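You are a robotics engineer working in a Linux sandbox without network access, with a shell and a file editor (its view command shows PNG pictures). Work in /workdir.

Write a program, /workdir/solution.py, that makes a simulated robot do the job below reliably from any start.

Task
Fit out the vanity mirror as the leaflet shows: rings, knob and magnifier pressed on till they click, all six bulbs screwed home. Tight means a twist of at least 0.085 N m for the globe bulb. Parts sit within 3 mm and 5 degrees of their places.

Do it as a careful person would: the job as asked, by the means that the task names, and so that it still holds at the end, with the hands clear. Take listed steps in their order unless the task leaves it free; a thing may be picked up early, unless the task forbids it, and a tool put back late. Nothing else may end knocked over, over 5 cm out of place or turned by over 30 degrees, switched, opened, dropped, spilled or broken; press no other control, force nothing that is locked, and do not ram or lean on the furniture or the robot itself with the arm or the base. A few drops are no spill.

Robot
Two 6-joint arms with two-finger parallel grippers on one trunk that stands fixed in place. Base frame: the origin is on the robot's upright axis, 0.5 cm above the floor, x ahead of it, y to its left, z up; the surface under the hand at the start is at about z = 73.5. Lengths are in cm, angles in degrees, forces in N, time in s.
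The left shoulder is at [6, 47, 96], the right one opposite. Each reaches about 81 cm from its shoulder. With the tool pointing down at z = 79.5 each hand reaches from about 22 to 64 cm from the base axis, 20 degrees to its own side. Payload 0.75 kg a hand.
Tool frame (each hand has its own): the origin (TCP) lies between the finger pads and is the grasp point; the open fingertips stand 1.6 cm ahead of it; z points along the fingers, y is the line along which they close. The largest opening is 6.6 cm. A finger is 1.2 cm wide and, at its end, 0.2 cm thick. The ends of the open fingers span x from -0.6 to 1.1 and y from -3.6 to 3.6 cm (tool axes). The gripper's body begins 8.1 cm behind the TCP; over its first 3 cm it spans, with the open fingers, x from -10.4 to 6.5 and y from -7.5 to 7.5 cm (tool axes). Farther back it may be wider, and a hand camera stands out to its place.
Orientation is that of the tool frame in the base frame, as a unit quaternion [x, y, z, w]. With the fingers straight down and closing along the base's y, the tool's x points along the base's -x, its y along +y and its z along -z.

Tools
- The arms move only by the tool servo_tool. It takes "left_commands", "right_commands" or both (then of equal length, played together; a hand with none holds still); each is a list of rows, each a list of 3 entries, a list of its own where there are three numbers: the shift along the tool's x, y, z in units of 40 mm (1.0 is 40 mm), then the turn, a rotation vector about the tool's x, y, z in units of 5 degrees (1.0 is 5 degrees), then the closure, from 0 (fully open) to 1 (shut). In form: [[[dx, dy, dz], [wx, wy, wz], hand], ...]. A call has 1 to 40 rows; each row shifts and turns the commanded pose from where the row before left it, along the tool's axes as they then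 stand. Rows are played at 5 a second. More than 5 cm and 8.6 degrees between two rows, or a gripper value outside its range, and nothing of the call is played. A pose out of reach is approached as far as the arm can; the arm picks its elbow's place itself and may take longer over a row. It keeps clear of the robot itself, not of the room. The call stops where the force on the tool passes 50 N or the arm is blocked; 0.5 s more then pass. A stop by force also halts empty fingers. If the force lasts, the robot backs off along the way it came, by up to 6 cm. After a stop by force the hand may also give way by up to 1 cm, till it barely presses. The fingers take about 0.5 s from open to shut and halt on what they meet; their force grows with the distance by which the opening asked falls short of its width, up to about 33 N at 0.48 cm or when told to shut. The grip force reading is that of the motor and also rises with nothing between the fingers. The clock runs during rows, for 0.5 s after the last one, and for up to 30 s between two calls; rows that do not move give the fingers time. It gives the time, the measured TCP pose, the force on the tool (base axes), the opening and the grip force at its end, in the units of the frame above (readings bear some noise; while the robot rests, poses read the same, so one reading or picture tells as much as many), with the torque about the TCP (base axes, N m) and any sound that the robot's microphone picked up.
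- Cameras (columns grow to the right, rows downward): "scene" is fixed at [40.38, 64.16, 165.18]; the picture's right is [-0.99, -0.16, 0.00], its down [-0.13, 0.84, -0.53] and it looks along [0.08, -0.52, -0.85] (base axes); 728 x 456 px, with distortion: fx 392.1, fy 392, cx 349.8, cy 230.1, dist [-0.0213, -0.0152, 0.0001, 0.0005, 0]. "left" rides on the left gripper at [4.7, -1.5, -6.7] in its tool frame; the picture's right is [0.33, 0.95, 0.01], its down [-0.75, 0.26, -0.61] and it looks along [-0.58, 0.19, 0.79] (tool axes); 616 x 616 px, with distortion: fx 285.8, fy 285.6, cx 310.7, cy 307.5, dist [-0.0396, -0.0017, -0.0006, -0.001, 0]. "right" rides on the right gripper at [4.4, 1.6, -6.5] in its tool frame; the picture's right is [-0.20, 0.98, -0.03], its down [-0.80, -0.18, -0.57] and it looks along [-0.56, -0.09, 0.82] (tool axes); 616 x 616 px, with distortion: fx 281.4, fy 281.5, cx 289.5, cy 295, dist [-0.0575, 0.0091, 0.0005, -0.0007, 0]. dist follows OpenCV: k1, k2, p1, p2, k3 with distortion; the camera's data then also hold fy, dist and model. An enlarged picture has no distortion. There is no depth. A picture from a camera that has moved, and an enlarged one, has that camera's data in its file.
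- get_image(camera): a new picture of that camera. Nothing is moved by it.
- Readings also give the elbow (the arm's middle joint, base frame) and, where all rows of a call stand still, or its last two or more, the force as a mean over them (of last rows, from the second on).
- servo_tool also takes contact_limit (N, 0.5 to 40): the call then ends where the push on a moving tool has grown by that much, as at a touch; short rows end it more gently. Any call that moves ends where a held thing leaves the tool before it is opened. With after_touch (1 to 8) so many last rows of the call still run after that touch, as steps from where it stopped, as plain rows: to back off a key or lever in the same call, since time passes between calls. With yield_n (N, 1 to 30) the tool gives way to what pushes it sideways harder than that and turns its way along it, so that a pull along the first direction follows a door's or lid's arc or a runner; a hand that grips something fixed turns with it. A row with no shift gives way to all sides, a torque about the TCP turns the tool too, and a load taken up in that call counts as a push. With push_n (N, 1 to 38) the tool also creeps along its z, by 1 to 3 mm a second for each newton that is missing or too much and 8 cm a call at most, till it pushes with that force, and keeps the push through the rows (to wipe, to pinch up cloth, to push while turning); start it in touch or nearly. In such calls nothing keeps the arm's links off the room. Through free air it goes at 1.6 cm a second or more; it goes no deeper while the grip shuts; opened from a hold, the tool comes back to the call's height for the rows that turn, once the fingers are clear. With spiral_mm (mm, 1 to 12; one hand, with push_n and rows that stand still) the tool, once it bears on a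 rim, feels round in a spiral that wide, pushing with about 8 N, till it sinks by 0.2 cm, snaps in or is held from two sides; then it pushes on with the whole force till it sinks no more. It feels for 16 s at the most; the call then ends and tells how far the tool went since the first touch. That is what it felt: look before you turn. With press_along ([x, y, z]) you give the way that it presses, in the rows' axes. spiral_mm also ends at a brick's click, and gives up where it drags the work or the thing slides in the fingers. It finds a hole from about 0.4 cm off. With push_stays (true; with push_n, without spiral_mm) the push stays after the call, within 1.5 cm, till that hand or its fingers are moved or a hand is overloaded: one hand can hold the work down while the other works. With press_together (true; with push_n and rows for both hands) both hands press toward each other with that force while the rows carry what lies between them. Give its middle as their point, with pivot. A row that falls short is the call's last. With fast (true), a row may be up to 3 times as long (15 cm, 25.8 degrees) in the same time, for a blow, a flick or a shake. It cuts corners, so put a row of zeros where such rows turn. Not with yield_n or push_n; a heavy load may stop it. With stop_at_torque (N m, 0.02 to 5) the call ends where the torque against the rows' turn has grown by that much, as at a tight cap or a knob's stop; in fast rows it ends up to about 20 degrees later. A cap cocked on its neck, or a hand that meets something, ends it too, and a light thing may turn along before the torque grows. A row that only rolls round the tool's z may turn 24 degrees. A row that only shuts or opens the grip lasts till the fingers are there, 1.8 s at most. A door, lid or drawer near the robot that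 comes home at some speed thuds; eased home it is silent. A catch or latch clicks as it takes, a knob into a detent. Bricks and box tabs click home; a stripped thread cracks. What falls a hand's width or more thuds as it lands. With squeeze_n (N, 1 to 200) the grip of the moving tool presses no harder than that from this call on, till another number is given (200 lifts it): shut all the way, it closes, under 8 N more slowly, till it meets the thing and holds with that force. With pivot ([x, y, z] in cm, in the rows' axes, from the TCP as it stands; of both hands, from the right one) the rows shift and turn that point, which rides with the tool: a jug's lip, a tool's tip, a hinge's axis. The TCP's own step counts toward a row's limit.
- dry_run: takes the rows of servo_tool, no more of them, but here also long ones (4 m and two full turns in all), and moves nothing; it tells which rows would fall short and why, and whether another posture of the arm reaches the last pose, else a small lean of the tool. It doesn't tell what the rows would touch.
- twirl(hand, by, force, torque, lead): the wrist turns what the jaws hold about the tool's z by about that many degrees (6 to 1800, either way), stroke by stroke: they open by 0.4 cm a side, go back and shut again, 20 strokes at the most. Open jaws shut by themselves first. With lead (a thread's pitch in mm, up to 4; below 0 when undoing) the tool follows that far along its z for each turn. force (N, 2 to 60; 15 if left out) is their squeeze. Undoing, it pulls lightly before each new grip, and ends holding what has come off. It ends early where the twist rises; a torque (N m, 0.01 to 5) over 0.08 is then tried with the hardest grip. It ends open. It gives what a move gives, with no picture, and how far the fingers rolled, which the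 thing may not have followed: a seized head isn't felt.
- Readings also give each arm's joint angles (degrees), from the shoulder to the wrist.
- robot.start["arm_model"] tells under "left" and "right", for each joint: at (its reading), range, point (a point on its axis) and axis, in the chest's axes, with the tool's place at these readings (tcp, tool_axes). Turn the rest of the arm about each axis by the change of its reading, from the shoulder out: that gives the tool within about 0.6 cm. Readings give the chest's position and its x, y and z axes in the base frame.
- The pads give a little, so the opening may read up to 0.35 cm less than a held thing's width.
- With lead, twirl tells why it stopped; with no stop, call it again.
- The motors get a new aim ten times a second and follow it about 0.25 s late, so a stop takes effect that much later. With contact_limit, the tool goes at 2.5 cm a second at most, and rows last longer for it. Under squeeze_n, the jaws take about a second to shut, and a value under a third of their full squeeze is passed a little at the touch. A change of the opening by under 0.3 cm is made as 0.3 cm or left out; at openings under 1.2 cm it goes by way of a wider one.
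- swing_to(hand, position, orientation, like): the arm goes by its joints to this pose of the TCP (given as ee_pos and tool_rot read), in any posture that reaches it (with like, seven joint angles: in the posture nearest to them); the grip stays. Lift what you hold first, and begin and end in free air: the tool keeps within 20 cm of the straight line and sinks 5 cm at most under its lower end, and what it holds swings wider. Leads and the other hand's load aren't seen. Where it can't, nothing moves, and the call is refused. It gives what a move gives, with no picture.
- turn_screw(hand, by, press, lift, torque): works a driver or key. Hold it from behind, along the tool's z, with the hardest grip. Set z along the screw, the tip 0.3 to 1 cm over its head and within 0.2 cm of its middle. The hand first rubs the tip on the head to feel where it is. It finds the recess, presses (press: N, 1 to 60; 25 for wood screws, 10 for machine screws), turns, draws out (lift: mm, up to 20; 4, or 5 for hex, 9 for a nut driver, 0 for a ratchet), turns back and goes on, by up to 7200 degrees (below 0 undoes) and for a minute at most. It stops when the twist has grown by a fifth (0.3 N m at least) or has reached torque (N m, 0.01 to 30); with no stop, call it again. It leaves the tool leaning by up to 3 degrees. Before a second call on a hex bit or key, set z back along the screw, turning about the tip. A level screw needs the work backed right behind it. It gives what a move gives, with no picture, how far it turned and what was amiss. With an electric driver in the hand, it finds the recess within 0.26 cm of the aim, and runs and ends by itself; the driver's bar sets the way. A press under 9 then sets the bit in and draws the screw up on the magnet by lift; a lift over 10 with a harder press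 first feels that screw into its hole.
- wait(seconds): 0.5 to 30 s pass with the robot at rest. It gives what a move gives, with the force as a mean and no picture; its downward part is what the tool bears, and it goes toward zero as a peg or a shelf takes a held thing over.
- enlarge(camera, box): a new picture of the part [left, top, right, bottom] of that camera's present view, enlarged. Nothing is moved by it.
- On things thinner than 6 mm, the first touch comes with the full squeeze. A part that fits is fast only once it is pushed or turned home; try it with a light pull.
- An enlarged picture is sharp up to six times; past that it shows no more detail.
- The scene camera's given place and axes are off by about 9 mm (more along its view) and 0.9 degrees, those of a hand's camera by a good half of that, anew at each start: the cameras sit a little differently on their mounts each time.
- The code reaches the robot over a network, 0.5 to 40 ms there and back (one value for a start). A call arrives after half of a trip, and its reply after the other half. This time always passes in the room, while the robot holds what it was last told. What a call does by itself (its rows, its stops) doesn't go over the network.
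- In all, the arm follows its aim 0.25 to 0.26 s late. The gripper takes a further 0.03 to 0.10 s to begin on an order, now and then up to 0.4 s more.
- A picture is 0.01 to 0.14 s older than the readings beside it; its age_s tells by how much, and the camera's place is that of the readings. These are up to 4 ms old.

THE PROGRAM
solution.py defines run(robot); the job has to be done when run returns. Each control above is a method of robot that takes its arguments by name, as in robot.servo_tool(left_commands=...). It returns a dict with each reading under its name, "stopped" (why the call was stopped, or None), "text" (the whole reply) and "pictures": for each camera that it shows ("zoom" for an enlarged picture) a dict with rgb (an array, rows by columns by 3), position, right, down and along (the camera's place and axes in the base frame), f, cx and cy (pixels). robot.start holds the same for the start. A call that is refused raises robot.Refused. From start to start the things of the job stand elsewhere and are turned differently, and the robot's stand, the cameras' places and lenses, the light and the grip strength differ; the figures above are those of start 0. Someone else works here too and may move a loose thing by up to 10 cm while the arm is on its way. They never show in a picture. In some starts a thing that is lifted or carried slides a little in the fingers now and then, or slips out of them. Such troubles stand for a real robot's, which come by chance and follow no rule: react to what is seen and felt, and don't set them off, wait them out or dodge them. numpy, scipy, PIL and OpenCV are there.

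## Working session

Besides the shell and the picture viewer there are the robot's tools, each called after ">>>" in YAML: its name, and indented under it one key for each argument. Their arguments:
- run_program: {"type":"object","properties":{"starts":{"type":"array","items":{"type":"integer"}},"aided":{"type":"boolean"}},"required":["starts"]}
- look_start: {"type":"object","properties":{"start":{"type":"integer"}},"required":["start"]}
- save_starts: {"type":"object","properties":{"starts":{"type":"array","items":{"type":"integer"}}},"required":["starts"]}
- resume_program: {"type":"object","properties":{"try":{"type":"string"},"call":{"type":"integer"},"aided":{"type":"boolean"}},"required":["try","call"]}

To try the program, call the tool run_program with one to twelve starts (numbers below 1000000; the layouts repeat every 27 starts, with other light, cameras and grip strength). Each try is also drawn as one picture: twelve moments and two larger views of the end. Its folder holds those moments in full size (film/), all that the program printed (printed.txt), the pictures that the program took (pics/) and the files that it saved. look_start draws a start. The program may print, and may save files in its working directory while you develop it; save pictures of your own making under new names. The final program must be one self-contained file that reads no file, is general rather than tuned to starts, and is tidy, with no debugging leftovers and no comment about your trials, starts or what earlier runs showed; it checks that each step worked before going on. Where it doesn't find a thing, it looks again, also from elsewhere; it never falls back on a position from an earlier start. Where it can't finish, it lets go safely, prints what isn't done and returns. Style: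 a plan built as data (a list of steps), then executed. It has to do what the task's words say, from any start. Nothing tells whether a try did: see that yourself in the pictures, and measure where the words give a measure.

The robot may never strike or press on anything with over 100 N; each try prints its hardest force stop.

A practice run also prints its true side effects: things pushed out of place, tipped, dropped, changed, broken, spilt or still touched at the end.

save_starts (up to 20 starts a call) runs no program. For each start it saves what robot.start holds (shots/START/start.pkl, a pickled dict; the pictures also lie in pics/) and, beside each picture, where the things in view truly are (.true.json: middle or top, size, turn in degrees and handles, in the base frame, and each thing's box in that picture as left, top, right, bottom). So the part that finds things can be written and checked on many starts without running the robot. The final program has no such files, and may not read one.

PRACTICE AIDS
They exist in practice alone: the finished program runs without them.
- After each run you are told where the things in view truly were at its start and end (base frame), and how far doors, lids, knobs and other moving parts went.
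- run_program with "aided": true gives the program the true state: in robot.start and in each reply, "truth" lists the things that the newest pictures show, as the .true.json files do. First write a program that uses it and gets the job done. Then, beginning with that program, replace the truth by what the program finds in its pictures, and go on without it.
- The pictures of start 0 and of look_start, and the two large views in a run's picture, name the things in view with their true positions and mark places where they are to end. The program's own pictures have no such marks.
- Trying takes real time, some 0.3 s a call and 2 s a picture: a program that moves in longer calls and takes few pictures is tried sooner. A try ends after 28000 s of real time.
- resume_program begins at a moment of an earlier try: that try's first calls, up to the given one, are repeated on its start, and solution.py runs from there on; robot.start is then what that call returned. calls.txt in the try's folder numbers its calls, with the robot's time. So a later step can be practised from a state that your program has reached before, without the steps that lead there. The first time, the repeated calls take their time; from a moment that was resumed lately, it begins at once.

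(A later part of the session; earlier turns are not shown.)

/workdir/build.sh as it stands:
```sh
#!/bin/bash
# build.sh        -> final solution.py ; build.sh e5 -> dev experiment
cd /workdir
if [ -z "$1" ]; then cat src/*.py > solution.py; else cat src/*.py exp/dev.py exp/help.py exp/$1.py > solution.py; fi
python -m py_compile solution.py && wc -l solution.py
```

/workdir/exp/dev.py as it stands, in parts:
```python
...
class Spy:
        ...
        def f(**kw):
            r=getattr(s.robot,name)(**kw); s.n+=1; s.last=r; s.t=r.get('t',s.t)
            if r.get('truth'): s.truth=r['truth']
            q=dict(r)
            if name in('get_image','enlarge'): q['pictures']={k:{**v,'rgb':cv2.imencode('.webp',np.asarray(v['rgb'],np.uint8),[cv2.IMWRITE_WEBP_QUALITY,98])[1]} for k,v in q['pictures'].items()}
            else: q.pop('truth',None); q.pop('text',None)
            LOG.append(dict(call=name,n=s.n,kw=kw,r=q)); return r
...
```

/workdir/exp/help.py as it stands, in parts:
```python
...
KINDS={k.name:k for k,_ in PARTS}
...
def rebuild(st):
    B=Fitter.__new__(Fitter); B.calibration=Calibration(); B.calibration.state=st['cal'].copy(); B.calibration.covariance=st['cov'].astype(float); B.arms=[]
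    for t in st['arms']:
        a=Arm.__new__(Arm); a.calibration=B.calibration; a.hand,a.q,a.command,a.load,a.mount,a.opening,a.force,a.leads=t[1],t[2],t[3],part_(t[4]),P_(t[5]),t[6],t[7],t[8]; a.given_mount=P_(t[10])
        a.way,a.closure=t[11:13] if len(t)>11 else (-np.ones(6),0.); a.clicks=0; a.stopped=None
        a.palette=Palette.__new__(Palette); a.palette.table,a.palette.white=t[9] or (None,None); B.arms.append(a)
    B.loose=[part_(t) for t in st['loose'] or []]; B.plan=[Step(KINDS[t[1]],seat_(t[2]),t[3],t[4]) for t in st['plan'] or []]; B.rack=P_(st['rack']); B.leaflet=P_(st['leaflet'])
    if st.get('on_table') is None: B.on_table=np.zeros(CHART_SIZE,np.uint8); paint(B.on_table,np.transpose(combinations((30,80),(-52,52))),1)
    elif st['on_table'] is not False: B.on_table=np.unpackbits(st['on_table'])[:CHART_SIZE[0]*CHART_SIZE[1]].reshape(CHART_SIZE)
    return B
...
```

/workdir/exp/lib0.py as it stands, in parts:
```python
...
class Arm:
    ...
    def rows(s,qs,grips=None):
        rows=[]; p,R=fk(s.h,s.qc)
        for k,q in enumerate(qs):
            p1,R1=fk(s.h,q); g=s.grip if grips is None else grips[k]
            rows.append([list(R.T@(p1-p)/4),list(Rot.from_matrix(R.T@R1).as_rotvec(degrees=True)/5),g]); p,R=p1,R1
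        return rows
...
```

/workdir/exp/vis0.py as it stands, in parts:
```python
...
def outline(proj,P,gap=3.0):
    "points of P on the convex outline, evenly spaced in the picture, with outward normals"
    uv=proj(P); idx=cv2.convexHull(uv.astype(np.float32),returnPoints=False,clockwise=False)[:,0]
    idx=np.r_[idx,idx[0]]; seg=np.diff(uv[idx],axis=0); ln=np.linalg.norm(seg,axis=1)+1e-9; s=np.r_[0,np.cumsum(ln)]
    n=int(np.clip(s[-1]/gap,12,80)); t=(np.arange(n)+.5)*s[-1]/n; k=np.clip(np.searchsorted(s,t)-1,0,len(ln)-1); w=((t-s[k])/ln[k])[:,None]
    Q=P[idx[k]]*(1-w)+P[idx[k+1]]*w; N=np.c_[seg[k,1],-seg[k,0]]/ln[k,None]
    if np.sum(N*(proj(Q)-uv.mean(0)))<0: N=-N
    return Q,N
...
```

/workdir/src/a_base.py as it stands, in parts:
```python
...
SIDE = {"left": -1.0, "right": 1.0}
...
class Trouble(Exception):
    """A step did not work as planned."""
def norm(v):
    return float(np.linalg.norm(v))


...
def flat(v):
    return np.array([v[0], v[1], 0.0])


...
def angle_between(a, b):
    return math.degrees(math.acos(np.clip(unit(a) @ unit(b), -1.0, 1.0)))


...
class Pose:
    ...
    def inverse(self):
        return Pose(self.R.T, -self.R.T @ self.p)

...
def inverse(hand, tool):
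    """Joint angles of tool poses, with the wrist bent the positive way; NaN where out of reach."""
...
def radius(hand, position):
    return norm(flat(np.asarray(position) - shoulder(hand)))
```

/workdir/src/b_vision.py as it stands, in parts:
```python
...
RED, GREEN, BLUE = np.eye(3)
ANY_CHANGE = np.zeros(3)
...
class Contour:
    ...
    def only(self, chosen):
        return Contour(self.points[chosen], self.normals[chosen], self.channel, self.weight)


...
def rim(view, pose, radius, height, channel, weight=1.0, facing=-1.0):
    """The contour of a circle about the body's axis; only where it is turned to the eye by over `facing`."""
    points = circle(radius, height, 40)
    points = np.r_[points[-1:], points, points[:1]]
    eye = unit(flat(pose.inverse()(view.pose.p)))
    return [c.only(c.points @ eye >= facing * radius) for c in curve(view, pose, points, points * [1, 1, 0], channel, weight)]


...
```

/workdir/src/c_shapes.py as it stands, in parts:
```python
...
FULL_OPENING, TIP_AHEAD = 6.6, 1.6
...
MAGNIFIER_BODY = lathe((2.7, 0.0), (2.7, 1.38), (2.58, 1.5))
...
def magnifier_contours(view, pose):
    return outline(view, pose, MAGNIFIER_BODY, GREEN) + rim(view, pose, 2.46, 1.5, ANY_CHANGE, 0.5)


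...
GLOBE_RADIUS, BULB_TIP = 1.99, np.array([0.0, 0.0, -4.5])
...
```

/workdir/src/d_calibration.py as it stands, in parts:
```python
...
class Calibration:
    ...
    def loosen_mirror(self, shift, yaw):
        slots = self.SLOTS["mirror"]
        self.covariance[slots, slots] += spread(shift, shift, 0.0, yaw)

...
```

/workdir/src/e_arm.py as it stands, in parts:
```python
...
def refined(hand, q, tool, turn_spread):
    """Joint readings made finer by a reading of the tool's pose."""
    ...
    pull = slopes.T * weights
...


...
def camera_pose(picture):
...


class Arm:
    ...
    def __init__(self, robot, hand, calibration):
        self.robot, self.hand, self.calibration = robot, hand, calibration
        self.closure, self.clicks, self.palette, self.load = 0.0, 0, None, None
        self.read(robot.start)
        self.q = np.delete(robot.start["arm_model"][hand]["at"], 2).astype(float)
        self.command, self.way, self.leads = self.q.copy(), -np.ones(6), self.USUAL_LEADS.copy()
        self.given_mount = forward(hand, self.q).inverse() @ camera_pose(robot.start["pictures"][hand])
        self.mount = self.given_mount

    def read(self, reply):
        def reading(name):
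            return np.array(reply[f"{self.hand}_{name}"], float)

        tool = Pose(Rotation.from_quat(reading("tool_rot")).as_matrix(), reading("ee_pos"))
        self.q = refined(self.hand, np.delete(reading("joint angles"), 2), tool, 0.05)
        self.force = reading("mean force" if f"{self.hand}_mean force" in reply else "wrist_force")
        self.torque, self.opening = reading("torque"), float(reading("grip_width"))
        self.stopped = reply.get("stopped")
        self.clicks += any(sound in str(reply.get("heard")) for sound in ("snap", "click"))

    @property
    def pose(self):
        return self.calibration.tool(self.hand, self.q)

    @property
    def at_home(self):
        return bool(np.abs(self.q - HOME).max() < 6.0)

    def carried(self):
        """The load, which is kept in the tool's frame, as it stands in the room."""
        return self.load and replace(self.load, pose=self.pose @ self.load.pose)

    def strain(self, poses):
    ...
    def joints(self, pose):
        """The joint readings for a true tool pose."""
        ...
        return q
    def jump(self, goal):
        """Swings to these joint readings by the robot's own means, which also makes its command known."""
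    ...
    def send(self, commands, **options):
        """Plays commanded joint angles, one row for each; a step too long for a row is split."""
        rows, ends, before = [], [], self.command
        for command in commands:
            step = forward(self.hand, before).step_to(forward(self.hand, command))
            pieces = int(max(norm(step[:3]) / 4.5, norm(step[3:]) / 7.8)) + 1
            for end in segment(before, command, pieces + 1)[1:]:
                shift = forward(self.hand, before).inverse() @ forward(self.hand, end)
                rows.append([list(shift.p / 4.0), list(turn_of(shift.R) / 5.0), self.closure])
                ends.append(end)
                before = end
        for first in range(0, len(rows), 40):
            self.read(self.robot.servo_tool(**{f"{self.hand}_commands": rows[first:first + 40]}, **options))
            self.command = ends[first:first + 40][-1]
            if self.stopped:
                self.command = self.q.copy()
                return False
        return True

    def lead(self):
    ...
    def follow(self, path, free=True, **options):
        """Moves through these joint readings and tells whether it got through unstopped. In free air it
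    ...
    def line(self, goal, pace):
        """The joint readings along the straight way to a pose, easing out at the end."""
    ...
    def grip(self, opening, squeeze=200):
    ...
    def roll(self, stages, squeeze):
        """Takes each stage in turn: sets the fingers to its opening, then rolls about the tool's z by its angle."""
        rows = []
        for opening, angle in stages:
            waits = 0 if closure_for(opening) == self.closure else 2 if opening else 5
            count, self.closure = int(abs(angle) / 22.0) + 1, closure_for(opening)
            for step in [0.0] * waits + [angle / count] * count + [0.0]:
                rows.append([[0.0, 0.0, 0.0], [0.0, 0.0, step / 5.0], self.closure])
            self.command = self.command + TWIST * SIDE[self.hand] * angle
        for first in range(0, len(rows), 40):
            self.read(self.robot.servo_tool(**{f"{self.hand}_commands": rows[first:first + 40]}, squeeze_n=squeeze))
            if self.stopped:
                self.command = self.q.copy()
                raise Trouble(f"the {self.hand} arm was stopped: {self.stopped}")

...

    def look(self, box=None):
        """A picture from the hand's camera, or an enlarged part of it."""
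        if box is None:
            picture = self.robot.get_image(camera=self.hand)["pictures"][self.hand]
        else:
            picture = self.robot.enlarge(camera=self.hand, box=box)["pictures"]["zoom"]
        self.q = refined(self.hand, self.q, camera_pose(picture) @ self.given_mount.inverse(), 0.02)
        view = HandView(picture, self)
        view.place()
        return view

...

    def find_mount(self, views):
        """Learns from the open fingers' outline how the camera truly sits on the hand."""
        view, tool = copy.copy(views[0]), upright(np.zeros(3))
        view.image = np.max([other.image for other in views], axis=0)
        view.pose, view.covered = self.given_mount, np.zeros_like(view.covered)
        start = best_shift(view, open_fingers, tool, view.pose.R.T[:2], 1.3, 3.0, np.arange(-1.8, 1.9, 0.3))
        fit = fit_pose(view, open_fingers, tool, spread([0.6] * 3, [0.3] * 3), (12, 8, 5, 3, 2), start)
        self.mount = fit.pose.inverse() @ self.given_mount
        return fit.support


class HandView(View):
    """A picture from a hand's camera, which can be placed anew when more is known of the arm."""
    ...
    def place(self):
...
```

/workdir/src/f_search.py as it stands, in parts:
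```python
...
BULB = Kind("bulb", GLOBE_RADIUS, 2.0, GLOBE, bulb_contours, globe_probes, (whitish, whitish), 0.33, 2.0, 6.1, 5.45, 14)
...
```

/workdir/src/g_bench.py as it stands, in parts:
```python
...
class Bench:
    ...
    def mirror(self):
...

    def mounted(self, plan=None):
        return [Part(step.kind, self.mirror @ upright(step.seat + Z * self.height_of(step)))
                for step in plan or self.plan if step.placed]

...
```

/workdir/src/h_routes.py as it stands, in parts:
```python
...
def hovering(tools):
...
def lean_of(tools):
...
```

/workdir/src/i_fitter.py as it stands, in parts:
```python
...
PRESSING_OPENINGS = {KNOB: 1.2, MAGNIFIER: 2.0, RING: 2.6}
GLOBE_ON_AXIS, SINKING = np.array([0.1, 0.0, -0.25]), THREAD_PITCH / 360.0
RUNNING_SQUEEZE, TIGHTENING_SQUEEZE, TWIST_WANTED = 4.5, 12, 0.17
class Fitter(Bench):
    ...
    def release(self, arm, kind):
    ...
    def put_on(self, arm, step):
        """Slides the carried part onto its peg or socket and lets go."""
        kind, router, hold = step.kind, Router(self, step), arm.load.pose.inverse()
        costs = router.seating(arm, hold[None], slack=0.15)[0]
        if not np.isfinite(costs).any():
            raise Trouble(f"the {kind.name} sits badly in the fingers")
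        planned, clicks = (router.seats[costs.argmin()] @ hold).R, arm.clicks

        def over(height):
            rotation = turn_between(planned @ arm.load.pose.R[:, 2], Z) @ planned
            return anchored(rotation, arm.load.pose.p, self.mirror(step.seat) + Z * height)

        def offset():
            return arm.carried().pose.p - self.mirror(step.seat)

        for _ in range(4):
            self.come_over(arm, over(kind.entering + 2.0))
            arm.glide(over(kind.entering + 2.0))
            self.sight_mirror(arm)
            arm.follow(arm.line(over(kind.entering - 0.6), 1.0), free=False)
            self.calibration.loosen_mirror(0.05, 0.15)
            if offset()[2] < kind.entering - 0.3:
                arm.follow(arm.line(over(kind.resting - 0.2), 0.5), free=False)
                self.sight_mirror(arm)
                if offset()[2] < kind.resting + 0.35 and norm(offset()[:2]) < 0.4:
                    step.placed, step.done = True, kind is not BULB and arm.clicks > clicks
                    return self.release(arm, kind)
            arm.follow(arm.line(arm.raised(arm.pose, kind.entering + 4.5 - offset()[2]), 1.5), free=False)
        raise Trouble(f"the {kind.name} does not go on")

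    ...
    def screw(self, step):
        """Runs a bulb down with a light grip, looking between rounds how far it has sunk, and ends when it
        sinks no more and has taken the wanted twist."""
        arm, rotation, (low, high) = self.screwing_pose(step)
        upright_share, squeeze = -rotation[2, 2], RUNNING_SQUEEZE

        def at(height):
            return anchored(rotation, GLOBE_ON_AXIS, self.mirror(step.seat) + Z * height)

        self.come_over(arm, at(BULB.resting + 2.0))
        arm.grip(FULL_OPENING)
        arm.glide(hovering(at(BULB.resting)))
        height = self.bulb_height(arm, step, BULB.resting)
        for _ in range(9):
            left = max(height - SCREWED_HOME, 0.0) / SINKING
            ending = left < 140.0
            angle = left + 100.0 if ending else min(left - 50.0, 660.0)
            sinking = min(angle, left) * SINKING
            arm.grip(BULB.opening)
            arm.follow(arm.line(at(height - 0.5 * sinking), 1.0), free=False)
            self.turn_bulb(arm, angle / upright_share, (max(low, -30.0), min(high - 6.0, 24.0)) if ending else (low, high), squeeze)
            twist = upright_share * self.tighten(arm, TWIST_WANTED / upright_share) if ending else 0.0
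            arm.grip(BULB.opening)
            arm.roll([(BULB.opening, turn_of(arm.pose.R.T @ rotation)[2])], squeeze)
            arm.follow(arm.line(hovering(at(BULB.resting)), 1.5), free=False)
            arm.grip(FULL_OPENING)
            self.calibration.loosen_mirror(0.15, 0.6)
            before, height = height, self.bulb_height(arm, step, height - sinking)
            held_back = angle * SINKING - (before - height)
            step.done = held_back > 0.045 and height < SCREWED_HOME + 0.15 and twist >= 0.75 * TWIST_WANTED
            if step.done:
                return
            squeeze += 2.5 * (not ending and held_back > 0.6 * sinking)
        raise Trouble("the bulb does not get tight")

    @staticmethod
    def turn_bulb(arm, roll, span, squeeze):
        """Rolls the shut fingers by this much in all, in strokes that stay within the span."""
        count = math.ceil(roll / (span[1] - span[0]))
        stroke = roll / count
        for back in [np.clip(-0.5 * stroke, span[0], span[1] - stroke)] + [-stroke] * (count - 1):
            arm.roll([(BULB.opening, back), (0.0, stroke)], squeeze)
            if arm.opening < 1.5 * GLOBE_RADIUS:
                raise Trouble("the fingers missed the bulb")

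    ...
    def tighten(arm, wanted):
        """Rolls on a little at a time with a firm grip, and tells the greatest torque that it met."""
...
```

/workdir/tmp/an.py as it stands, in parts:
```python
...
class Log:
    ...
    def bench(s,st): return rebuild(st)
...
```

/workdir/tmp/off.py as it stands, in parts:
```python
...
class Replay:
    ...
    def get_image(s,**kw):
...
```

```bash
cd /workdir && python tmp/an.py 021_start15 50 420 | grep -v "mirror True 0.[89]\|mirror True 1\| load " | cut -c1-110 | head -60
```

```text
50 == knob [  4. -10.] t 74
50 move 1.9 right [ 30.   -29.    73.37] lean 15  
55  locate 0.94 [-0.17 -0.27 -0.04  0.    0.    0.  ]
60   put_on
71   press
      80 None snap
82 == magnifier [ -3.5 -10. ] t 129
82 move 2.4 right [ 45.5  -39.    73.37] lean 30  
88  locate 1.00 [0.2  0.33 0.06 0.   0.   0.  ]
93   put_on
      106 None snap
107   press
128 !press the magnifier did not click
128   recover
170 == ring [-11.6   9. ] t 257
170 move 1.2 right [ 54.5 -35.5  73.4] lean 10  
175  locate 0.89 [-0.11  0.21  0.02  0.    0.    0.  ]
180   put_on
192   press
      203 None snap
205 == ring [11.6 -8. ] t 307
205 move 0.7 right [ 45.5 -28.5  73.4] lean 0  
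210  locate 0.99 [-0.12 -0.2  -0.01  0.    0.    0.  ]
215   put_on
226   press
      237 None snap
239 == bulb [-11.6   9. ] t 351
239 move 16.5 left [29.66 22.41 75.29] lean 20 relay [43.66 -4.9  77.98]
247  locate 0.96 [ 0.02 -0.05  0.   -1.14  0.58 -4.32]
252   lay_down
260 move 4.3 right [43.61 -4.82 77.98] lean 38  
269  locate 0.77 [ 0.04  0.   -0.25  3.34 -0.74 -0.21]
274   put_on
293  mirror True 0.76 126 [ 0.04  0.02 -0.    0.12]
295  screw right lean 15 [np.float64(-132.0), np.float64(12.0)]
303   bulb_height 5.439 0.94
315   bulb_height 4.928 0.90
325   bulb_height 4.581 0.86
331   tighten 0.244 0.86
336   bulb_height 4.592 0.82
336 == bulb [11.6 -8. ] t 552
336 move 4.6 left [43.04 42.34 75.33] lean 30  
344  locate 0.92 [ 0.05 -0.02  0.01  3.79  4.83  5.14]
349   put_on
362  screw left lean 0 [np.float64(-168.0), np.float64(168.0)]
370   bulb_height 5.438 0.92
380   bulb_height 4.947 0.92
389   bulb_height 4.628 0.94
395   tighten 0.47 0.94
400   bulb_height 4.609 0.90
```

```bash
cd /workdir && cat > tmp/cl.py <<'E'
NOSHOW=1
exec(open('/workdir/tmp/an.py').read())
# calls: cl.py RUN lo hi
G=Log(sys.argv[1]); lo,hi=map(int,sys.argv[2:4])
for n in range(lo,hi+1):
    e=G.calls[n]; r=e['r']; kw=e['kw']
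    if e['call'] in('get_image','enlarge'):
        m=[t for t in r.get('truth') or [] if t['name']=='vanity mirror']; print(n,'pic',m and (m[0]['centre'],m[0]['yaw'])); continue
    h=kw.get('hand') or ('left' if 'left_commands' in kw else 'right'); rows=kw.get(h+'_commands',[])
    st=next(x['state'] for x in G.L[::-1] if x.get('state') and x['n']<=n); B=G.bench(st); a=[x for x in B.arms if x.hand==h][0]; a.read(r); P=a.pose
    print(n,e['call'][:5],h[0],len(rows),f"roll {5*sum(x[1][2] for x in rows):.0f}",'at',B.mirror.inverse()(P.p),'F',a.force.round(),f'Tz {-a.torque@P.R[:,2]:.2f} w {a.opening:.2f} g {r[h+"_grip_force"]:.0f}',r.get('heard') or '',(r.get('stopped') or '')[:60])
E
python tmp/cl.py 021_start15 96 128; python tmp/cl.py 021_start0 286 294; python tmp/cl.py 021_start0 384 405; python tmp/v1.py 021_start0 94 288
```

```text
96 servo r 10 roll -34 at [-0.48 -7.88  9.78] F [-5. -7.  1.] Tz -0.07 w 5.27 g 30  
97 swing r 0 roll 0 at [-0.49 -7.89  9.78] F [-4. -7.  0.] Tz -0.02 w 5.27 g 30  
98 servo r 4 roll 1 at [-0.51 -8.01  9.85] F [-5. -6.  0.] Tz 0.02 w 5.27 g 31  
99 pic ([47.4, -6.7, 75.4], 176.0)
100 servo r 5 roll 0 at [-2.74 -9.5   8.66] F [-7. -8.  0.] Tz 0.02 w 5.27 g 30  
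101 servo r 6 roll -0 at [-2.71 -9.32  4.65] F [-3. -4.  1.] Tz -0.02 w 5.27 g 30  
102 pic ([47.4, -6.7, 75.4], 176.0)
103 servo r 6 roll -0 at [-2.73 -9.49  2.42] F [-4. -4.  2.] Tz 0.03 w 5.27 g 30  
104 servo r 5 roll -0 at [-2.72 -9.44  1.98] F [-6. -8.  3.] Tz 0.00 w 5.27 g 30  
105 pic ([47.4, -6.7, 75.4], 176.0)
106 servo r 3 roll 0 at [-2.7  -9.38  1.86] F [-2. -3.  0.] Tz -0.03 w 6.57 g 0 snap 
107 servo r 7 roll 1 at [-1.27 -8.39  6.4 ] F [ 6.  9. -3.] Tz -0.02 w 6.57 g 0  
108 servo r 40 roll 165 at [-3.61 33.19 20.78] F [ 7.  2. -0.] Tz 0.03 w 6.57 g 0  
109 servo r 11 roll 41 at [ 2.23 40.35 22.81] F [ 7.  1. -0.] Tz 0.01 w 6.57 g 0  
110 swing r 0 roll 0 at [ 2.36 40.38 22.89] F [ 6.  1. -0.] Tz 0.04 w 6.57 g 0  
111 servo r 4 roll 0 at [ 2.49 40.48 22.29] F [1. 1. 4.] Tz -0.00 w 6.57 g 0  
112 servo l 16 roll 89 at [ -3.62 -10.57  10.22] F [-12.  10.  -1.] Tz -0.01 w 6.61 g 0  
113 swing l 0 roll 0 at [ -3.53 -10.61   9.94] F [ 7. -4.  1.] Tz -0.01 w 6.61 g 0  
114 servo l 4 roll 1 at [ -3.41 -10.59   9.57] F [ 12. -10.  -0.] Tz -0.01 w 6.61 g 0  
115 pic ([47.4, -6.7, 75.4], 176.0)
116 servo l 3 roll 0 at [ -3.33 -10.54   9.58] F [ 6. -5. -1.] Tz 0.03 w 2.03 g 0  
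117 servo l 12 roll -1 at [-3.41 -9.72  3.61] F [-4.  3.  2.] Tz -0.02 w 2.03 g 0  
118 servo l 4 roll -0 at [-3.35 -9.71  3.3 ] F [-6.  6.  7.] Tz -0.02 w 2.03 g 0  
119 servo l 4 roll -0 at [-3.37 -9.69  3.29] F [10. -7. 15.] Tz -0.04 w 2.03 g 0  
120 servo l 4 roll 0 at [-3.37 -9.69  3.29] F [-7.  7. 13.] Tz 0.02 w 2.03 g 0  
121 servo l 4 roll -1 at [-3.37 -9.68  3.28] F [ 4. -3. 18.] Tz 0.01 w 2.03 g 0  
122 servo l 4 roll 0 at [-3.37 -9.69  3.27] F [ 0.  1. 21.] Tz 0.03 w 2.03 g 0  
123 servo l 4 roll -0 at [-3.4  -9.68  3.25] F [ 2.  1. 32.] Tz 0.04 w 2.03 g 0  
124 servo l 4 roll 0 at [-3.4  -9.68  3.25] F [-5.  4. 27.] Tz 0.03 w 2.02 g 0  
125 servo l 4 roll -0 at [-3.43 -9.69  3.2 ] F [-0.  1. 37.] Tz -0.02 w 2.02 g 0  
126 servo l 4 roll 0 at [-3.41 -9.7   3.2 ] F [-14.  12.  36.] Tz 0.00 w 2.02 g 0  
127 servo l 2 roll 1 at [-3.36 -9.73  3.33] F [-10.   9.   2.] Tz -0.03 w 2.03 g 0  
128 servo l 6 roll 0 at [ -2.8  -10.09   4.47] F [-2.  2. -3.] Tz 0.01 w 2.03 g 0  
286 servo r 8 roll -1 at [12.57  8.14  9.48] F [11.  7. -2.] Tz -0.03 w 5.18 g 0  
287 servo r 3 roll 0 at [12.63  8.02  9.38] F [ 9.  6. -2.] Tz 0.01 w 6.60 g 0  
288 pic ([52.7, 6.4, 75.6], -103.0)
289 servo r 3 roll 0 at [12.56  7.93  9.38] F [10.  7. -2.] Tz 0.02 w 5.18 g 0  
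290 servo r 9 roll 0 at [11.45  9.22  4.52] F [-11.  -8.   2.] Tz -0.06 w 5.18 g 0  
291 servo r 12 roll 22 at [11.39  9.18  4.14] F [4. 4. 2.] Tz 0.25 w 3.43 g 4  
292 servo r 15 roll 0 at [11.44  9.25  4.17] F [-6. -5.  1.] Tz 0.14 w 3.43 g 4  
293 servo r 15 roll 0 at [11.45  9.22  4.05] F [-1. -1. -1.] Tz 0.05 w 3.41 g 4  stopped in row 15 (right hand): the held thing left the tool
294 servo r 3 roll 0 at [11.42  9.2   4.05] F [-2. -1.  0.] Tz -0.01 w 5.02 g 0  
384 pic ([52.4, 6.4, 75.6], -102.0)
385 servo l 3 roll 0 at [-11.48  -7.75  10.43] F [ 3. -2. -2.] Tz -0.03 w 5.21 g 0  
386 servo l 10 roll -0 at [-11.57  -7.87   4.34] F [ 2. -1.  2.] Tz -0.00 w 5.21 g 0  
387 servo l 12 roll 24 at [-11.56  -7.95   4.1 ] F [-2.  0.  0.] Tz 0.03 w 3.48 g 5  
388 servo l 15 roll 0 at [-11.64  -8.     4.05] F [-2.  0. -0.] Tz 0.04 w 3.46 g 6  
389 servo l 15 roll 0 at [-11.66  -8.09   3.97] F [-2. -0.  2.] Tz 0.19 w 3.43 g 3  
390 servo l 2 roll 2 at [-11.67  -8.08   3.97] F [-2.  1.  3.] Tz 0.58 w 3.36 g 12  
391 servo l 3 roll 0 at [-11.66  -8.08   3.97] F [-0. -0.  1.] Tz 0.01 w 5.18 g 0  
392 servo l 3 roll -23 at [-11.77  -8.07   3.95] F [-3.  2.  1.] Tz -0.04 w 5.18 g 0  
393 servo l 8 roll -2 at [-11.46  -7.99  10.28] F [ 1. -1. -2.] Tz -0.04 w 5.18 g 0  
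394 servo l 3 roll 0 at [-11.45  -7.96  10.4 ] F [-1.  0. -3.] Tz -0.03 w 6.58 g 0  
395 pic ([52.3, 6.5, 75.6], -102.0)
396 servo l 3 roll 0 at [-11.38  -7.83  10.4 ] F [ 2. -1. -2.] Tz -0.05 w 5.18 g 0  
397 servo l 10 roll -1 at [-11.51  -7.95   4.28] F [ 0. -1.  2.] Tz 0.00 w 5.18 g 0  
398 servo l 12 roll 24 at [-11.65  -8.1    3.91] F [-4.  2.  1.] Tz 0.03 w 3.43 g 2  
399 servo l 15 roll 0 at [-11.61  -8.04   3.87] F [-1.  0.  1.] Tz 0.13 w 3.43 g 3  
400 servo l 2 roll 2 at [-11.6   -8.03   3.87] F [ 1. -3.  3.] Tz 0.43 w 3.36 g 11  
401 servo l 3 roll 0 at [-11.61  -8.02   3.87] F [-1.  1.  1.] Tz 0.01 w 5.16 g 0  
402 servo l 3 roll -26 at [-11.66  -8.     3.88] F [ 1. -0.  1.] Tz -0.05 w 5.16 g 0  
403 servo l 8 roll 0 at [-11.6   -8.01  10.06] F [-0.  1. -4.] Tz -0.03 w 5.16 g 0  
404 servo l 3 roll 0 at [-11.57  -8.    10.23] F [-1.  1. -3.] Tz 0.00 w 6.55 g 0  
405 pic ([52.2, 6.7, 75.6], -102.0)
```

View /workdir/tmp/m0.png

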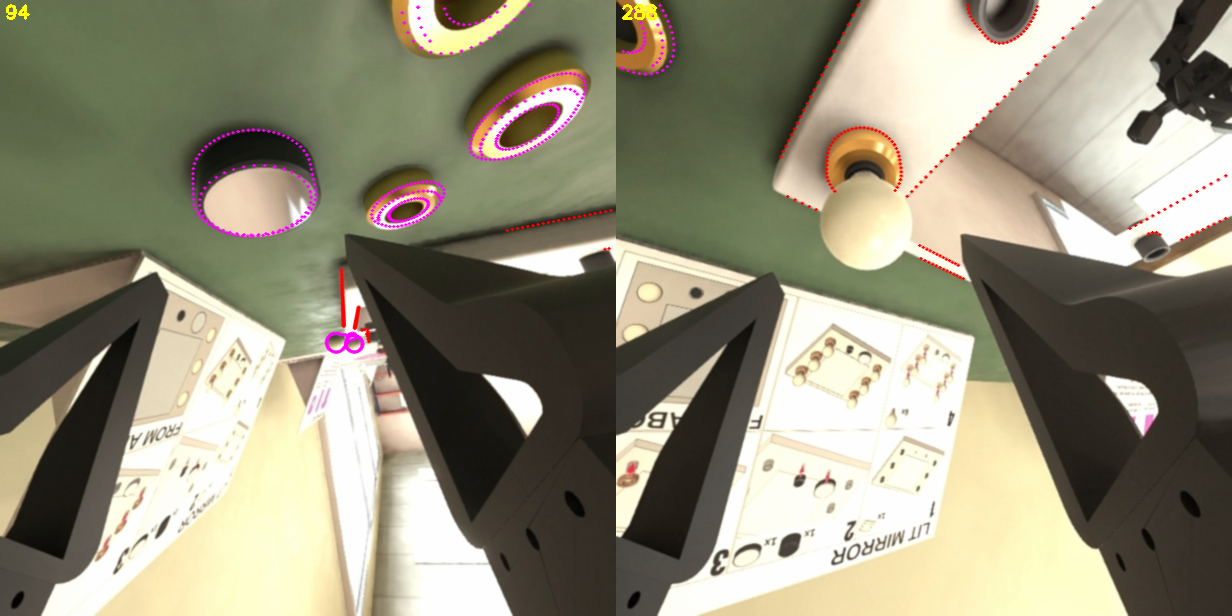

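```bash
cd /workdir && cat > tmp/ed.py <<'E'
import os
class F:
    def __init__(s,name):
        s.p=[f'/workdir/src/{f}' for f in os.listdir('/workdir/src') if f.startswith(name)][0] if len(name)==1 else name; s.s=open(s.p).read()
    def r(s,a,b,n=1):
        assert s.s.count(a)>=1 and (n==0 or s.s.count(a)==n),(s.s.count(a),a); s.s=s.s.replace(a,b); return s.w()
    def sub(s,a,b,new):
        i=s.s.index(a); j=s.s.index(b,i+1) if b else len(s.s); s.s=s.s[:i]+new+s.s[j:]; return s.w()
    def w(s): open(s.p,'w').write(s.s); return s
E
python - <<'E'
exec(open('/workdir/tmp/ed.py').read())
F('c').r('''    return outline(view, pose, MAGNIFIER_BODY, GREEN) + rim(view, pose, 2.46, 1.5, ANY_CHANGE, 0.5)''',
'''    wall = [c.only(c.points[:, 2] < 1.3) for c in outline(view, pose, MAGNIFIER_BODY, GREEN)]
    top = [c.only(c.points[:, 2] >= 1.3) for c in outline(view, pose, MAGNIFIER_BODY, ANY_CHANGE, 0.5)]
    return wall + top + rim(view, pose, 2.46, 1.5, ANY_CHANGE)''')
e=F('e')
e.r('''        self.stopped = reply.get("stopped")
        self.clicks += any(sound in str(reply.get("heard")) for sound in ("snap", "click"))
''','''        self.stopped = reply.get("stopped")
        self.listen(reply)

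    def listen(self, reply):
        self.clicks += any(sound in str(reply.get("heard")) for sound in ("snap", "click"))
''')
e.sub("    def look(self","    def find_mount(",'''    def look(self):
        reply = self.robot.get_image(camera=self.hand)
        self.listen(reply)
        picture = reply["pictures"][self.hand]
        self.q = refined(self.hand, self.q, camera_pose(picture) @ self.given_mount.inverse(), 0.02)
        view = HandView(picture, self)
        view.place()
        return view

''')
e.r('''then rolls about the tool's z by its angle."""''','''then rolls about the tool's z by its angle.
        Tells whether it got through unstopped."""''')
e.r('''                self.command = self.q.copy()
                raise Trouble(f"the {self.hand} arm was stopped: {self.stopped}")
''','''                self.command = self.q.copy()
                return False
        return True
''')
F('g').r('''    def mounted(self''','''    @property
    def clicks(self):
        return sum(arm.clicks for arm in self.arms)

    def mounted(self''')
i=F('i')
i.r("arm.clicks","self.clicks",0)
i.r('''                    step.placed, step.done = True, kind is not BULB and self.clicks > clicks
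                    return self.release(arm, kind)''','''                    step.placed = True
                    self.release(arm, kind)
                    step.done = kind is not BULB and self.clicks > clicks
                    return''')
i.r("np.array([0.1, 0.0, -0.25])","np.array([0.12, 0.0, 0.1])")
i.sub("            angle = left + 100.0","            self.calibration.loosen_mirror(0.15, 0.6)",'''            angle = left + spare if ending else min(left - 50.0, 660.0)
            span = (max(low, -30.0), min(high - 6.0, 24.0)) if ending else (low, high)
            arm.grip(BULB.opening)
            arm.follow(arm.line(at(height - 0.5 * min(angle, left) * SINKING), 1.0), free=False)
            angle = upright_share * self.turn_bulb(arm, angle / upright_share, span, squeeze)
            twist = upright_share * self.tighten(arm, TWIST_WANTED / upright_share) if ending else 0.0
            sinking = min(angle, left) * SINKING
            arm.grip(BULB.opening)
            arm.roll([(BULB.opening, SIDE[arm.hand] * (arm.joints(at(height)) - arm.q)[5])], squeeze)
            arm.follow(arm.line(hovering(at(BULB.resting)), 1.5), free=False)
            arm.jump(arm.command)
            arm.grip(FULL_OPENING)
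''')
i.r('''        upright_share, squeeze = -rotation[2, 2], RUNNING_SQUEEZE
''','''        upright_share, squeeze = -rotation[2, 2], RUNNING_SQUEEZE
        spare = 120.0 + 220.0 * norm(flat(rotation[:, 2]))
''')
i.sub('''        """Rolls the shut fingers''',"    @staticmethod",'''        """Rolls the shut fingers by this much, in strokes that stay within the span. Tells how far it got."""
        count = math.ceil(roll / (span[1] - span[0]))
        stroke = roll / count
        for done, back in enumerate([np.clip(-0.5 * stroke, span[0], span[1] - stroke)] + [-stroke] * (count - 1)):
            if not arm.roll([(BULB.opening, back), (0.0, stroke)], squeeze):
                return done * stroke
            if arm.opening < 1.5 * GLOBE_RADIUS:
                raise Trouble("the fingers missed the bulb")
        return roll

''')
E
grep -n "clicks" src/*.py | cut -c1-140
```

```text
src/e_arm.py:40:        self.closure, self.clicks, self.palette, self.load = 0.0, 0, None, None
src/e_arm.py:59:        self.clicks += any(sound in str(reply.get("heard")) for sound in ("snap", "click"))
src/g_bench.py:98:    def clicks(self):
src/g_bench.py:99:        return sum(arm.clicks for arm in self.arms)
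src/i_fitter.py:144:        planned, clicks = (router.seats[costs.argmin()] @ hold).R, self.clicks
src/i_fitter.py:165:                    step.done = kind is not BULB and self.clicks > clicks
src/i_fitter.py:183:        """Presses a part down with the fingertips, harder and harder, till it clicks."""
src/i_fitter.py:200:        clicks = self.clicks
src/i_fitter.py:205:            if self.clicks > clicks or arm.stopped:
src/i_fitter.py:210:        step.done = self.clicks > clicks
```

```bash
cd /workdir && python - <<'E'
exec(open('/workdir/tmp/ed.py').read())
F('e').r("self.closure, self.clicks, self.palette, self.load = 0.0, 0, None, None","self.closure, self.clicked, self.palette, self.load = 0.0, False, None, None").r("self.clicks += any","self.clicked |= any")
F('g').r('''    def clicks(self):
        return sum(arm.clicks for arm in self.arms)''','''    def clicked(self):
        return any(arm.clicked for arm in self.arms)''')
i=F('i')
i.r('''        planned, clicks = (router.seats[costs.argmin()] @ hold).R, self.clicks
''','''        planned = (router.seats[costs.argmin()] @ hold).R
        for listener in self.arms:
            listener.clicked = False
''').r("        clicks = self.clicks\n","").r("self.clicks > clicks","self.clicked",0)
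E
sed -i 's/a.clicks=0/a.clicked=False/' exp/help.py tmp/an.py; ./build.sh empty
```

```text
1968 solution.py
```

>>> run_program:
  starts: [0,3,21,8]
  aided: true

```text
start 0: the program ran to its end; ended at 2413 s after 1435 calls; force stops 0; side effects: none; picture: runs/022_start0/film.png
truly, at the start (base frame, cm): vanity mirror middle [52.8, 6.6, 75.6], turned -102.0 degrees; trim ring middle [57.7, -17.8, 74.1], turned -90.0 degrees; trim ring middle [45.6, -36.5, 74.1], turned -11.0 degrees; trim ring middle [43.1, -25.7, 74.1], turned 157.0 degrees; trim ring middle [53.0, -21.4, 74.1], turned -124.0 degrees; trim ring middle [39.3, -32.5, 74.1], turned -60.0 degrees; trim ring middle [55.7, -27.3, 74.1], turned -63.0 degrees; globe bulb middle [72.1, 27.9, 75.0], turned 75.0 degrees; globe bulb middle [53.3, 42.5, 75.0], turned 165.0 degrees; globe bulb middle [64.2, 41.4, 75.7], turned -163.0 degrees; globe bulb middle [70.6, 37.9, 75.1], turned 17.0 degrees; globe bulb middle [46.0, 49.2, 75.1], turned 26.0 degrees; globe bulb middle [42.7, 36.5, 75.0], turned 148.0 degrees; dimmer knob middle [55.4, -37.0, 74.3], turned 28.0 degrees; magnifying mirror middle [63.7, -22.7, 74.2], turned 172.0 degrees; bulb rack middle [55.9, 32.2, 74.5], turned 86.0 degrees
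truly, at the end (base frame, cm): vanity mirror middle [51.4, 6.2, 75.6], turned -105.0 degrees; trim ring middle [48.8, -5.1, 76.7], turned -64.0 degrees; trim ring middle [63.0, 15.1, 76.7], turned -91.0 degrees; trim ring middle [57.1, -7.3, 76.7], turned 33.0 degrees; trim ring middle [46.6, 19.5, 76.7], turned 144.0 degrees; trim ring middle [40.6, -2.9, 76.7], turned -109.0 degrees; trim ring middle [54.8, 17.3, 76.7], turned 39.0 degrees; globe bulb middle [54.8, 17.3, 79.3], turned -30.0 degrees; globe bulb middle [48.8, -5.1, 79.3], turned 68.0 degrees; globe bulb middle [40.6, -2.9, 79.3], turned 106.0 degrees; globe bulb middle [46.6, 19.5, 79.3], turned -16.0 degrees; globe bulb middle [57.1, -7.3, 79.3], turned 26.0 degrees; globe bulb middle [63.0, 15.1, 79.3], turned 65.0 degrees; dimmer knob middle [40.7, 4.9, 76.9], turned -76.0 degrees; magnifying mirror middle [45.6, -48.3, 74.2], turned 87.0 degrees; bulb rack middle [55.9, 32.2, 74.5], turned 86.0 degrees
Setback: the magnifier does not go on
Setback: the magnifier does not go on
Setback: the magnifier is no longer where it was
Setback: the magnifier does not go on
Setback: the ring does not go on
Setback: the left arm cannot reach that far
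Setback: the bulb sits badly in the fingers
Not done: magnifier.
calls 1435 pics 312 t 2412 cpu 103

start 3: the program ran to its end; ended at 1759 s after 1198 calls; force stops 0; side effects: none; picture: runs/022_start3/film.png
truly, at the start (base frame, cm): vanity mirror middle [48.3, -8.1, 76.1], turned -97.0 degrees; trim ring middle [40.7, -26.0, 74.6], turned 63.0 degrees; trim ring middle [32.6, -28.9, 74.6], turned -176.0 degrees; trim ring middle [56.5, -27.7, 74.6], turned -94.0 degrees; trim ring middle [39.5, -46.1, 74.6], turned -30.0 degrees; trim ring middle [66.0, -24.1, 74.6], turned -138.0 degrees; trim ring middle [63.3, -34.0, 74.6], turned -143.0 degrees; globe bulb middle [68.6, 8.9, 75.5], turned 170.0 degrees; globe bulb middle [75.8, 21.3, 75.5], turned -152.0 degrees; globe bulb middle [46.2, 36.5, 75.6], turned -74.0 degrees; globe bulb middle [34.4, 23.1, 75.6], turned 66.0 degrees; globe bulb middle [40.9, 11.8, 75.6], turned -101.0 degrees; globe bulb middle [63.5, 14.5, 75.6], turned 167.0 degrees; dimmer knob middle [58.9, -36.0, 74.8], turned -62.0 degrees; magnifying mirror middle [56.2, -43.2, 74.7], turned -129.0 degrees; bulb rack middle [52.1, 20.9, 75.0], turned -94.0 degrees
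truly, at the end (base frame, cm): vanity mirror middle [47.9, -8.5, 76.1], turned -98.0 degrees; trim ring middle [55.1, -21.2, 77.2], turned 114.0 degrees; trim ring middle [50.0, 2.9, 77.2], turned 62.0 degrees; trim ring middle [38.3, -18.8, 77.2], turned 101.0 degrees; trim ring middle [58.5, 1.7, 77.2], turned 165.0 degrees; trim ring middle [41.6, 4.2, 77.2], turned -138.0 degrees; trim ring middle [46.7, -20.0, 77.2], turned -85.0 degrees; globe bulb middle [68.6, 8.9, 75.5], turned 170.0 degrees; globe bulb middle [75.8, 21.3, 75.5], turned -152.0 degrees; globe bulb middle [46.7, -20.0, 79.8], turned -177.0 degrees; globe bulb middle [55.1, -21.2, 79.8], turned -152.0 degrees; globe bulb middle [38.3, -18.8, 79.8], turned 32.0 degrees; globe bulb middle [63.5, 14.5, 75.6], turned 167.0 degrees; dimmer knob middle [37.4, -11.0, 77.4], turned -34.0 degrees; magnifying mirror middle [38.5, -3.5, 77.3], turned 155.0 degrees; bulb rack middle [52.1, 20.9, 75.0], turned -94.0 degrees
Setback: the ring does not go on
Setback: no bulb lies within reach
Setback: no bulb lies within reach
Setback: no bulb lies within reach
Setback: no bulb lies within reach
Setback: no bulb lies within reach
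Setback: no bulb lies within reach
Setback: no bulb lies within reach
Setback: no bulb lies within reach
Setback: no bulb lies within reach
Setback: no bulb lies within reach
Setback: no bulb lies within reach
Setback: no bulb lies within reach
Not done: bulb, bulb, bulb.
calls 1198 pics 332 t 1759 cpu 98

start 21: the program ran to its end; ended at 2544 s after 1376 calls; force stops 0; side effects: none; picture: runs/022_start21/film.png
truly, at the start (base frame, cm): vanity mirror middle [50.9, -2.1, 75.8], turned -8.0 degrees; trim ring middle [30.8, -22.7, 74.4], turned 22.0 degrees; trim ring middle [45.2, -36.7, 74.4], turned 76.0 degrees; trim ring middle [61.4, -27.3, 74.4], turned 29.0 degrees; trim ring middle [51.5, -42.6, 74.4], turned 95.0 degrees; trim ring middle [67.7, -35.6, 74.4], turned -56.0 degrees; trim ring middle [34.8, -39.8, 74.4], turned 6.0 degrees; globe bulb middle [63.1, 31.6, 75.4], turned 69.0 degrees; globe bulb middle [35.6, 32.8, 75.3], turned -23.0 degrees; globe bulb middle [64.4, 20.3, 75.3], turned 53.0 degrees; globe bulb middle [59.0, 16.8, 75.3], turned -87.0 degrees; globe bulb middle [56.5, 40.2, 75.3], turned -87.0 degrees; globe bulb middle [32.0, 20.4, 75.4], turned 92.0 degrees; dimmer knob middle [40.1, -27.8, 74.6], turned -58.0 degrees; magnifying mirror middle [55.3, -26.7, 74.5], turned 105.0 degrees; bulb rack middle [49.0, 25.8, 74.8], turned -96.0 degrees
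truly, at the end (base frame, cm): vanity mirror middle [51.1, -2.8, 75.8], turned -12.0 degrees; trim ring middle [62.5, -4.7, 77.0], turned -113.0 degrees; trim ring middle [64.3, 3.6, 77.0], turned -84.0 degrees; trim ring middle [60.8, -13.0, 77.0], turned 40.0 degrees; trim ring middle [38.1, -8.2, 77.0], turned 13.0 degrees; trim ring middle [41.6, 8.5, 77.0], turned -17.0 degrees; trim ring middle [39.9, 0.2, 77.0], turned -73.0 degrees; globe bulb middle [38.1, -8.2, 79.6], turned 89.0 degrees; globe bulb middle [64.3, 3.6, 79.6], turned 43.0 degrees; globe bulb middle [39.9, 0.2, 79.6], turned 119.0 degrees; globe bulb middle [41.6, 8.5, 79.6], turned -12.0 degrees; globe bulb middle [60.8, -13.0, 79.6], turned 174.0 degrees; globe bulb middle [62.5, -4.7, 79.6], turned 56.0 degrees; dimmer knob middle [52.9, -13.4, 77.2], turned 79.0 degrees; magnifying mirror middle [45.6, -11.8, 77.1], turned 41.0 degrees; bulb rack middle [49.0, 25.8, 74.8], turned -96.0 degrees
Setback: the knob does not go on
Setback: the ring is no longer where it was
Setback: the ring does not go on
Setback: the left arm cannot reach that far
Setback: the left arm cannot reach that far
The mirror is fitted out.
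calls 1376 pics 272 t 2544 cpu 89

start 8: the program ran to its end; ended at 1900 s after 1116 calls; force stops 0; side effects: none; picture: runs/022_start8/film.png
truly, at the start (base frame, cm): vanity mirror middle [45.7, 7.4, 76.9], turned -87.0 degrees; trim ring middle [69.3, -22.5, 75.5], turned 160.0 degrees; trim ring middle [50.0, -16.1, 75.5], turned 26.0 degrees; trim ring middle [37.2, -13.8, 75.5], turned 145.0 degrees; trim ring middle [63.8, -19.9, 75.5], turned -163.0 degrees; trim ring middle [46.0, -30.9, 75.5], turned 158.0 degrees; trim ring middle [32.7, -27.9, 75.5], turned -20.0 degrees; globe bulb middle [68.4, 33.7, 76.3], turned 12.0 degrees; globe bulb middle [29.4, 27.3, 76.3], turned 115.0 degrees; globe bulb middle [35.3, 52.4, 76.4], turned 87.0 degrees; globe bulb middle [58.5, 47.4, 76.4], turned -69.0 degrees; globe bulb middle [31.2, 38.9, 76.3], turned -8.0 degrees; globe bulb middle [29.2, 43.6, 76.4], turned 137.0 degrees; dimmer knob middle [28.3, 5.5, 75.7], turned -116.0 degrees; magnifying mirror middle [64.1, 6.6, 75.6], turned -77.0 degrees; bulb rack middle [44.1, 35.9, 75.9], turned -89.0 degrees
truly, at the end (base frame, cm): vanity mirror middle [44.8, 7.3, 76.9], turned -88.0 degrees; trim ring middle [36.3, 18.6, 78.1], turned 163.0 degrees; trim ring middle [45.8, -4.2, 78.1], turned -76.0 degrees; trim ring middle [37.3, -4.6, 78.1], turned 130.0 degrees; trim ring middle [44.8, 18.9, 78.1], turned 77.0 degrees; trim ring middle [54.2, -3.9, 78.1], turned 53.0 degrees; trim ring middle [53.3, 19.3, 78.1], turned 130.0 degrees; globe bulb middle [44.8, 18.9, 80.7], turned -28.0 degrees; globe bulb middle [45.8, -4.2, 80.7], turned 58.0 degrees; globe bulb middle [54.2, -3.9, 80.7], turned 44.0 degrees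; globe bulb middle [37.3, -4.6, 80.7], turned 128.0 degrees; globe bulb middle [36.3, 18.6, 80.7], turned -16.0 degrees; globe bulb middle [53.3, 19.3, 80.7], turned -15.0 degrees; dimmer knob middle [34.9, 2.9, 78.3], turned 155.0 degrees; magnifying mirror middle [34.6, 10.4, 78.2], turned 45.0 degrees; bulb rack middle [44.1, 35.9, 75.9], turned -89.0 degrees
Setback: no magnifier lies within reach
Setback: the magnifier does not go on
Setback: the ring does not go on
The mirror is fitted out.
calls 1116 pics 225 t 1900 cpu 71
```

```bash
cd /workdir && du -sh runs/022* && ls -la runs/022_start0/log.pkl && df -h /workdir | tail -1 && cat > tmp/po.py <<'E'
NOSHOW=1
exec(open('/workdir/tmp/an.py').read())
# put_on attempts: offset at each sight
for run in sys.argv[1:]:
    G=Log(run); print('==',run); cur=None
    for e in G.L:
        t=e.get('tag')
        if t=='>put_on': cur=e; rows=[]; hand=e['args'][1][1]; step=e['args'][2]
        elif cur and t=='<sight_mirror':
            B=G.bench(e['state']); a=[x for x in B.arms if x.hand==hand][0]; c=a.carried().pose; o=c.p-B.mirror(step[2]); k=KINDS[step[1]]
            if o[2]<k.entering+1: rows.append(f"{e['n']}:{norm(o[:2]):.2f},{o[2]-k.resting:.2f},{angle_between(c.R[:,2],Z):.0f}")
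            elif o[2]<k.entering+3: rows.append('|')
        elif cur and t in('<put_on','!put_on'):
            if t[0]=='!' or rows.count('|')>1 or os.environ.get('ALL'): print(cur['n'],step[1],hand[0],'lean',round(float(lean_of(a.pose))),'r',round(radius(hand,B.mirror(step[2]))),*rows,e.get('error','OK')[-22:])
            cur=None
E
python tmp/po.py 022_start0 022_start3 022_start21 022_start8 | cut -c1-200
```

```text
189M	runs/022_start0
184M	runs/022_start21
208M	runs/022_start3
188M	runs/022_start8
-rw-r--r-- 1 agent agent 55366856 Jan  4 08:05 runs/022_start0/log.pkl
/dev/vda        252G  2.8G   79G   4% /
== 022_start0
98 magnifier r lean 38 r 71 | | | | gnifier does not go on
195 magnifier r lean 38 r 70 | | | | gnifier does not go on
341 magnifier r lean 39 r 70 | | | | gnifier does not go on
523 ring l lean 21 r 65 | | | | he ring does not go on
613 ring l lean 20 r 65 | | | 638:0.02,0.14,4 OK
791 bulb l lean 10 r 75  cannot reach that far
1106 bulb l lean 34 r 62 s badly in the fingers
== 022_start3
166 ring r lean 1 r 50 | | 183:0.07,0.07,0 OK
208 ring r lean 2 r 43 | | 226:0.03,0.04,1 OK
298 ring r lean 38 r 67 | | 318:0.06,0.03,0 OK
351 ring r lean 21 r 62 | | | | he ring does not go on
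== 022_start21
60 knob r lean 5 r 59 | 69:0.03,0.54,0 | 79:0.03,0.53,1 | 89:0.03,0.53,2 | 99:0.02,0.55,0 he knob does not go on
159 knob r lean 4 r 59 | 169:0.06,0.54,3 | 179:0.03,-0.07,0 OK
236 ring r lean 20 r 66 | | 253:0.04,0.23,0 OK
385 ring l lean 37 r 71 | 395:0.10,0.35,1 | 406:0.02,-0.02,0 OK
436 ring r lean 0 r 51 | | | | he ring does not go on
528 ring r lean 0 r 51 | | 546:0.06,0.01,2 OK
767 bulb l lean 43 r 75  cannot reach that far
827 bulb l lean 43 r 75  cannot reach that far
== 022_start8
143 magnifier l lean 38 r 47 | | | | gnifier does not go on
311 ring r lean 16 r 59 | | | 336:0.03,0.04,0 OK
416 ring l lean 1 r 55 | | 433:0.01,0.02,1 OK
483 ring l lean 2 r 49 | | | | he ring does not go on
573 ring l lean 3 r 49 | | 590:0.05,0.00,0 OK
737 bulb l lean 39 r 65 | | 757:0.00,-0.07,1 OK
```

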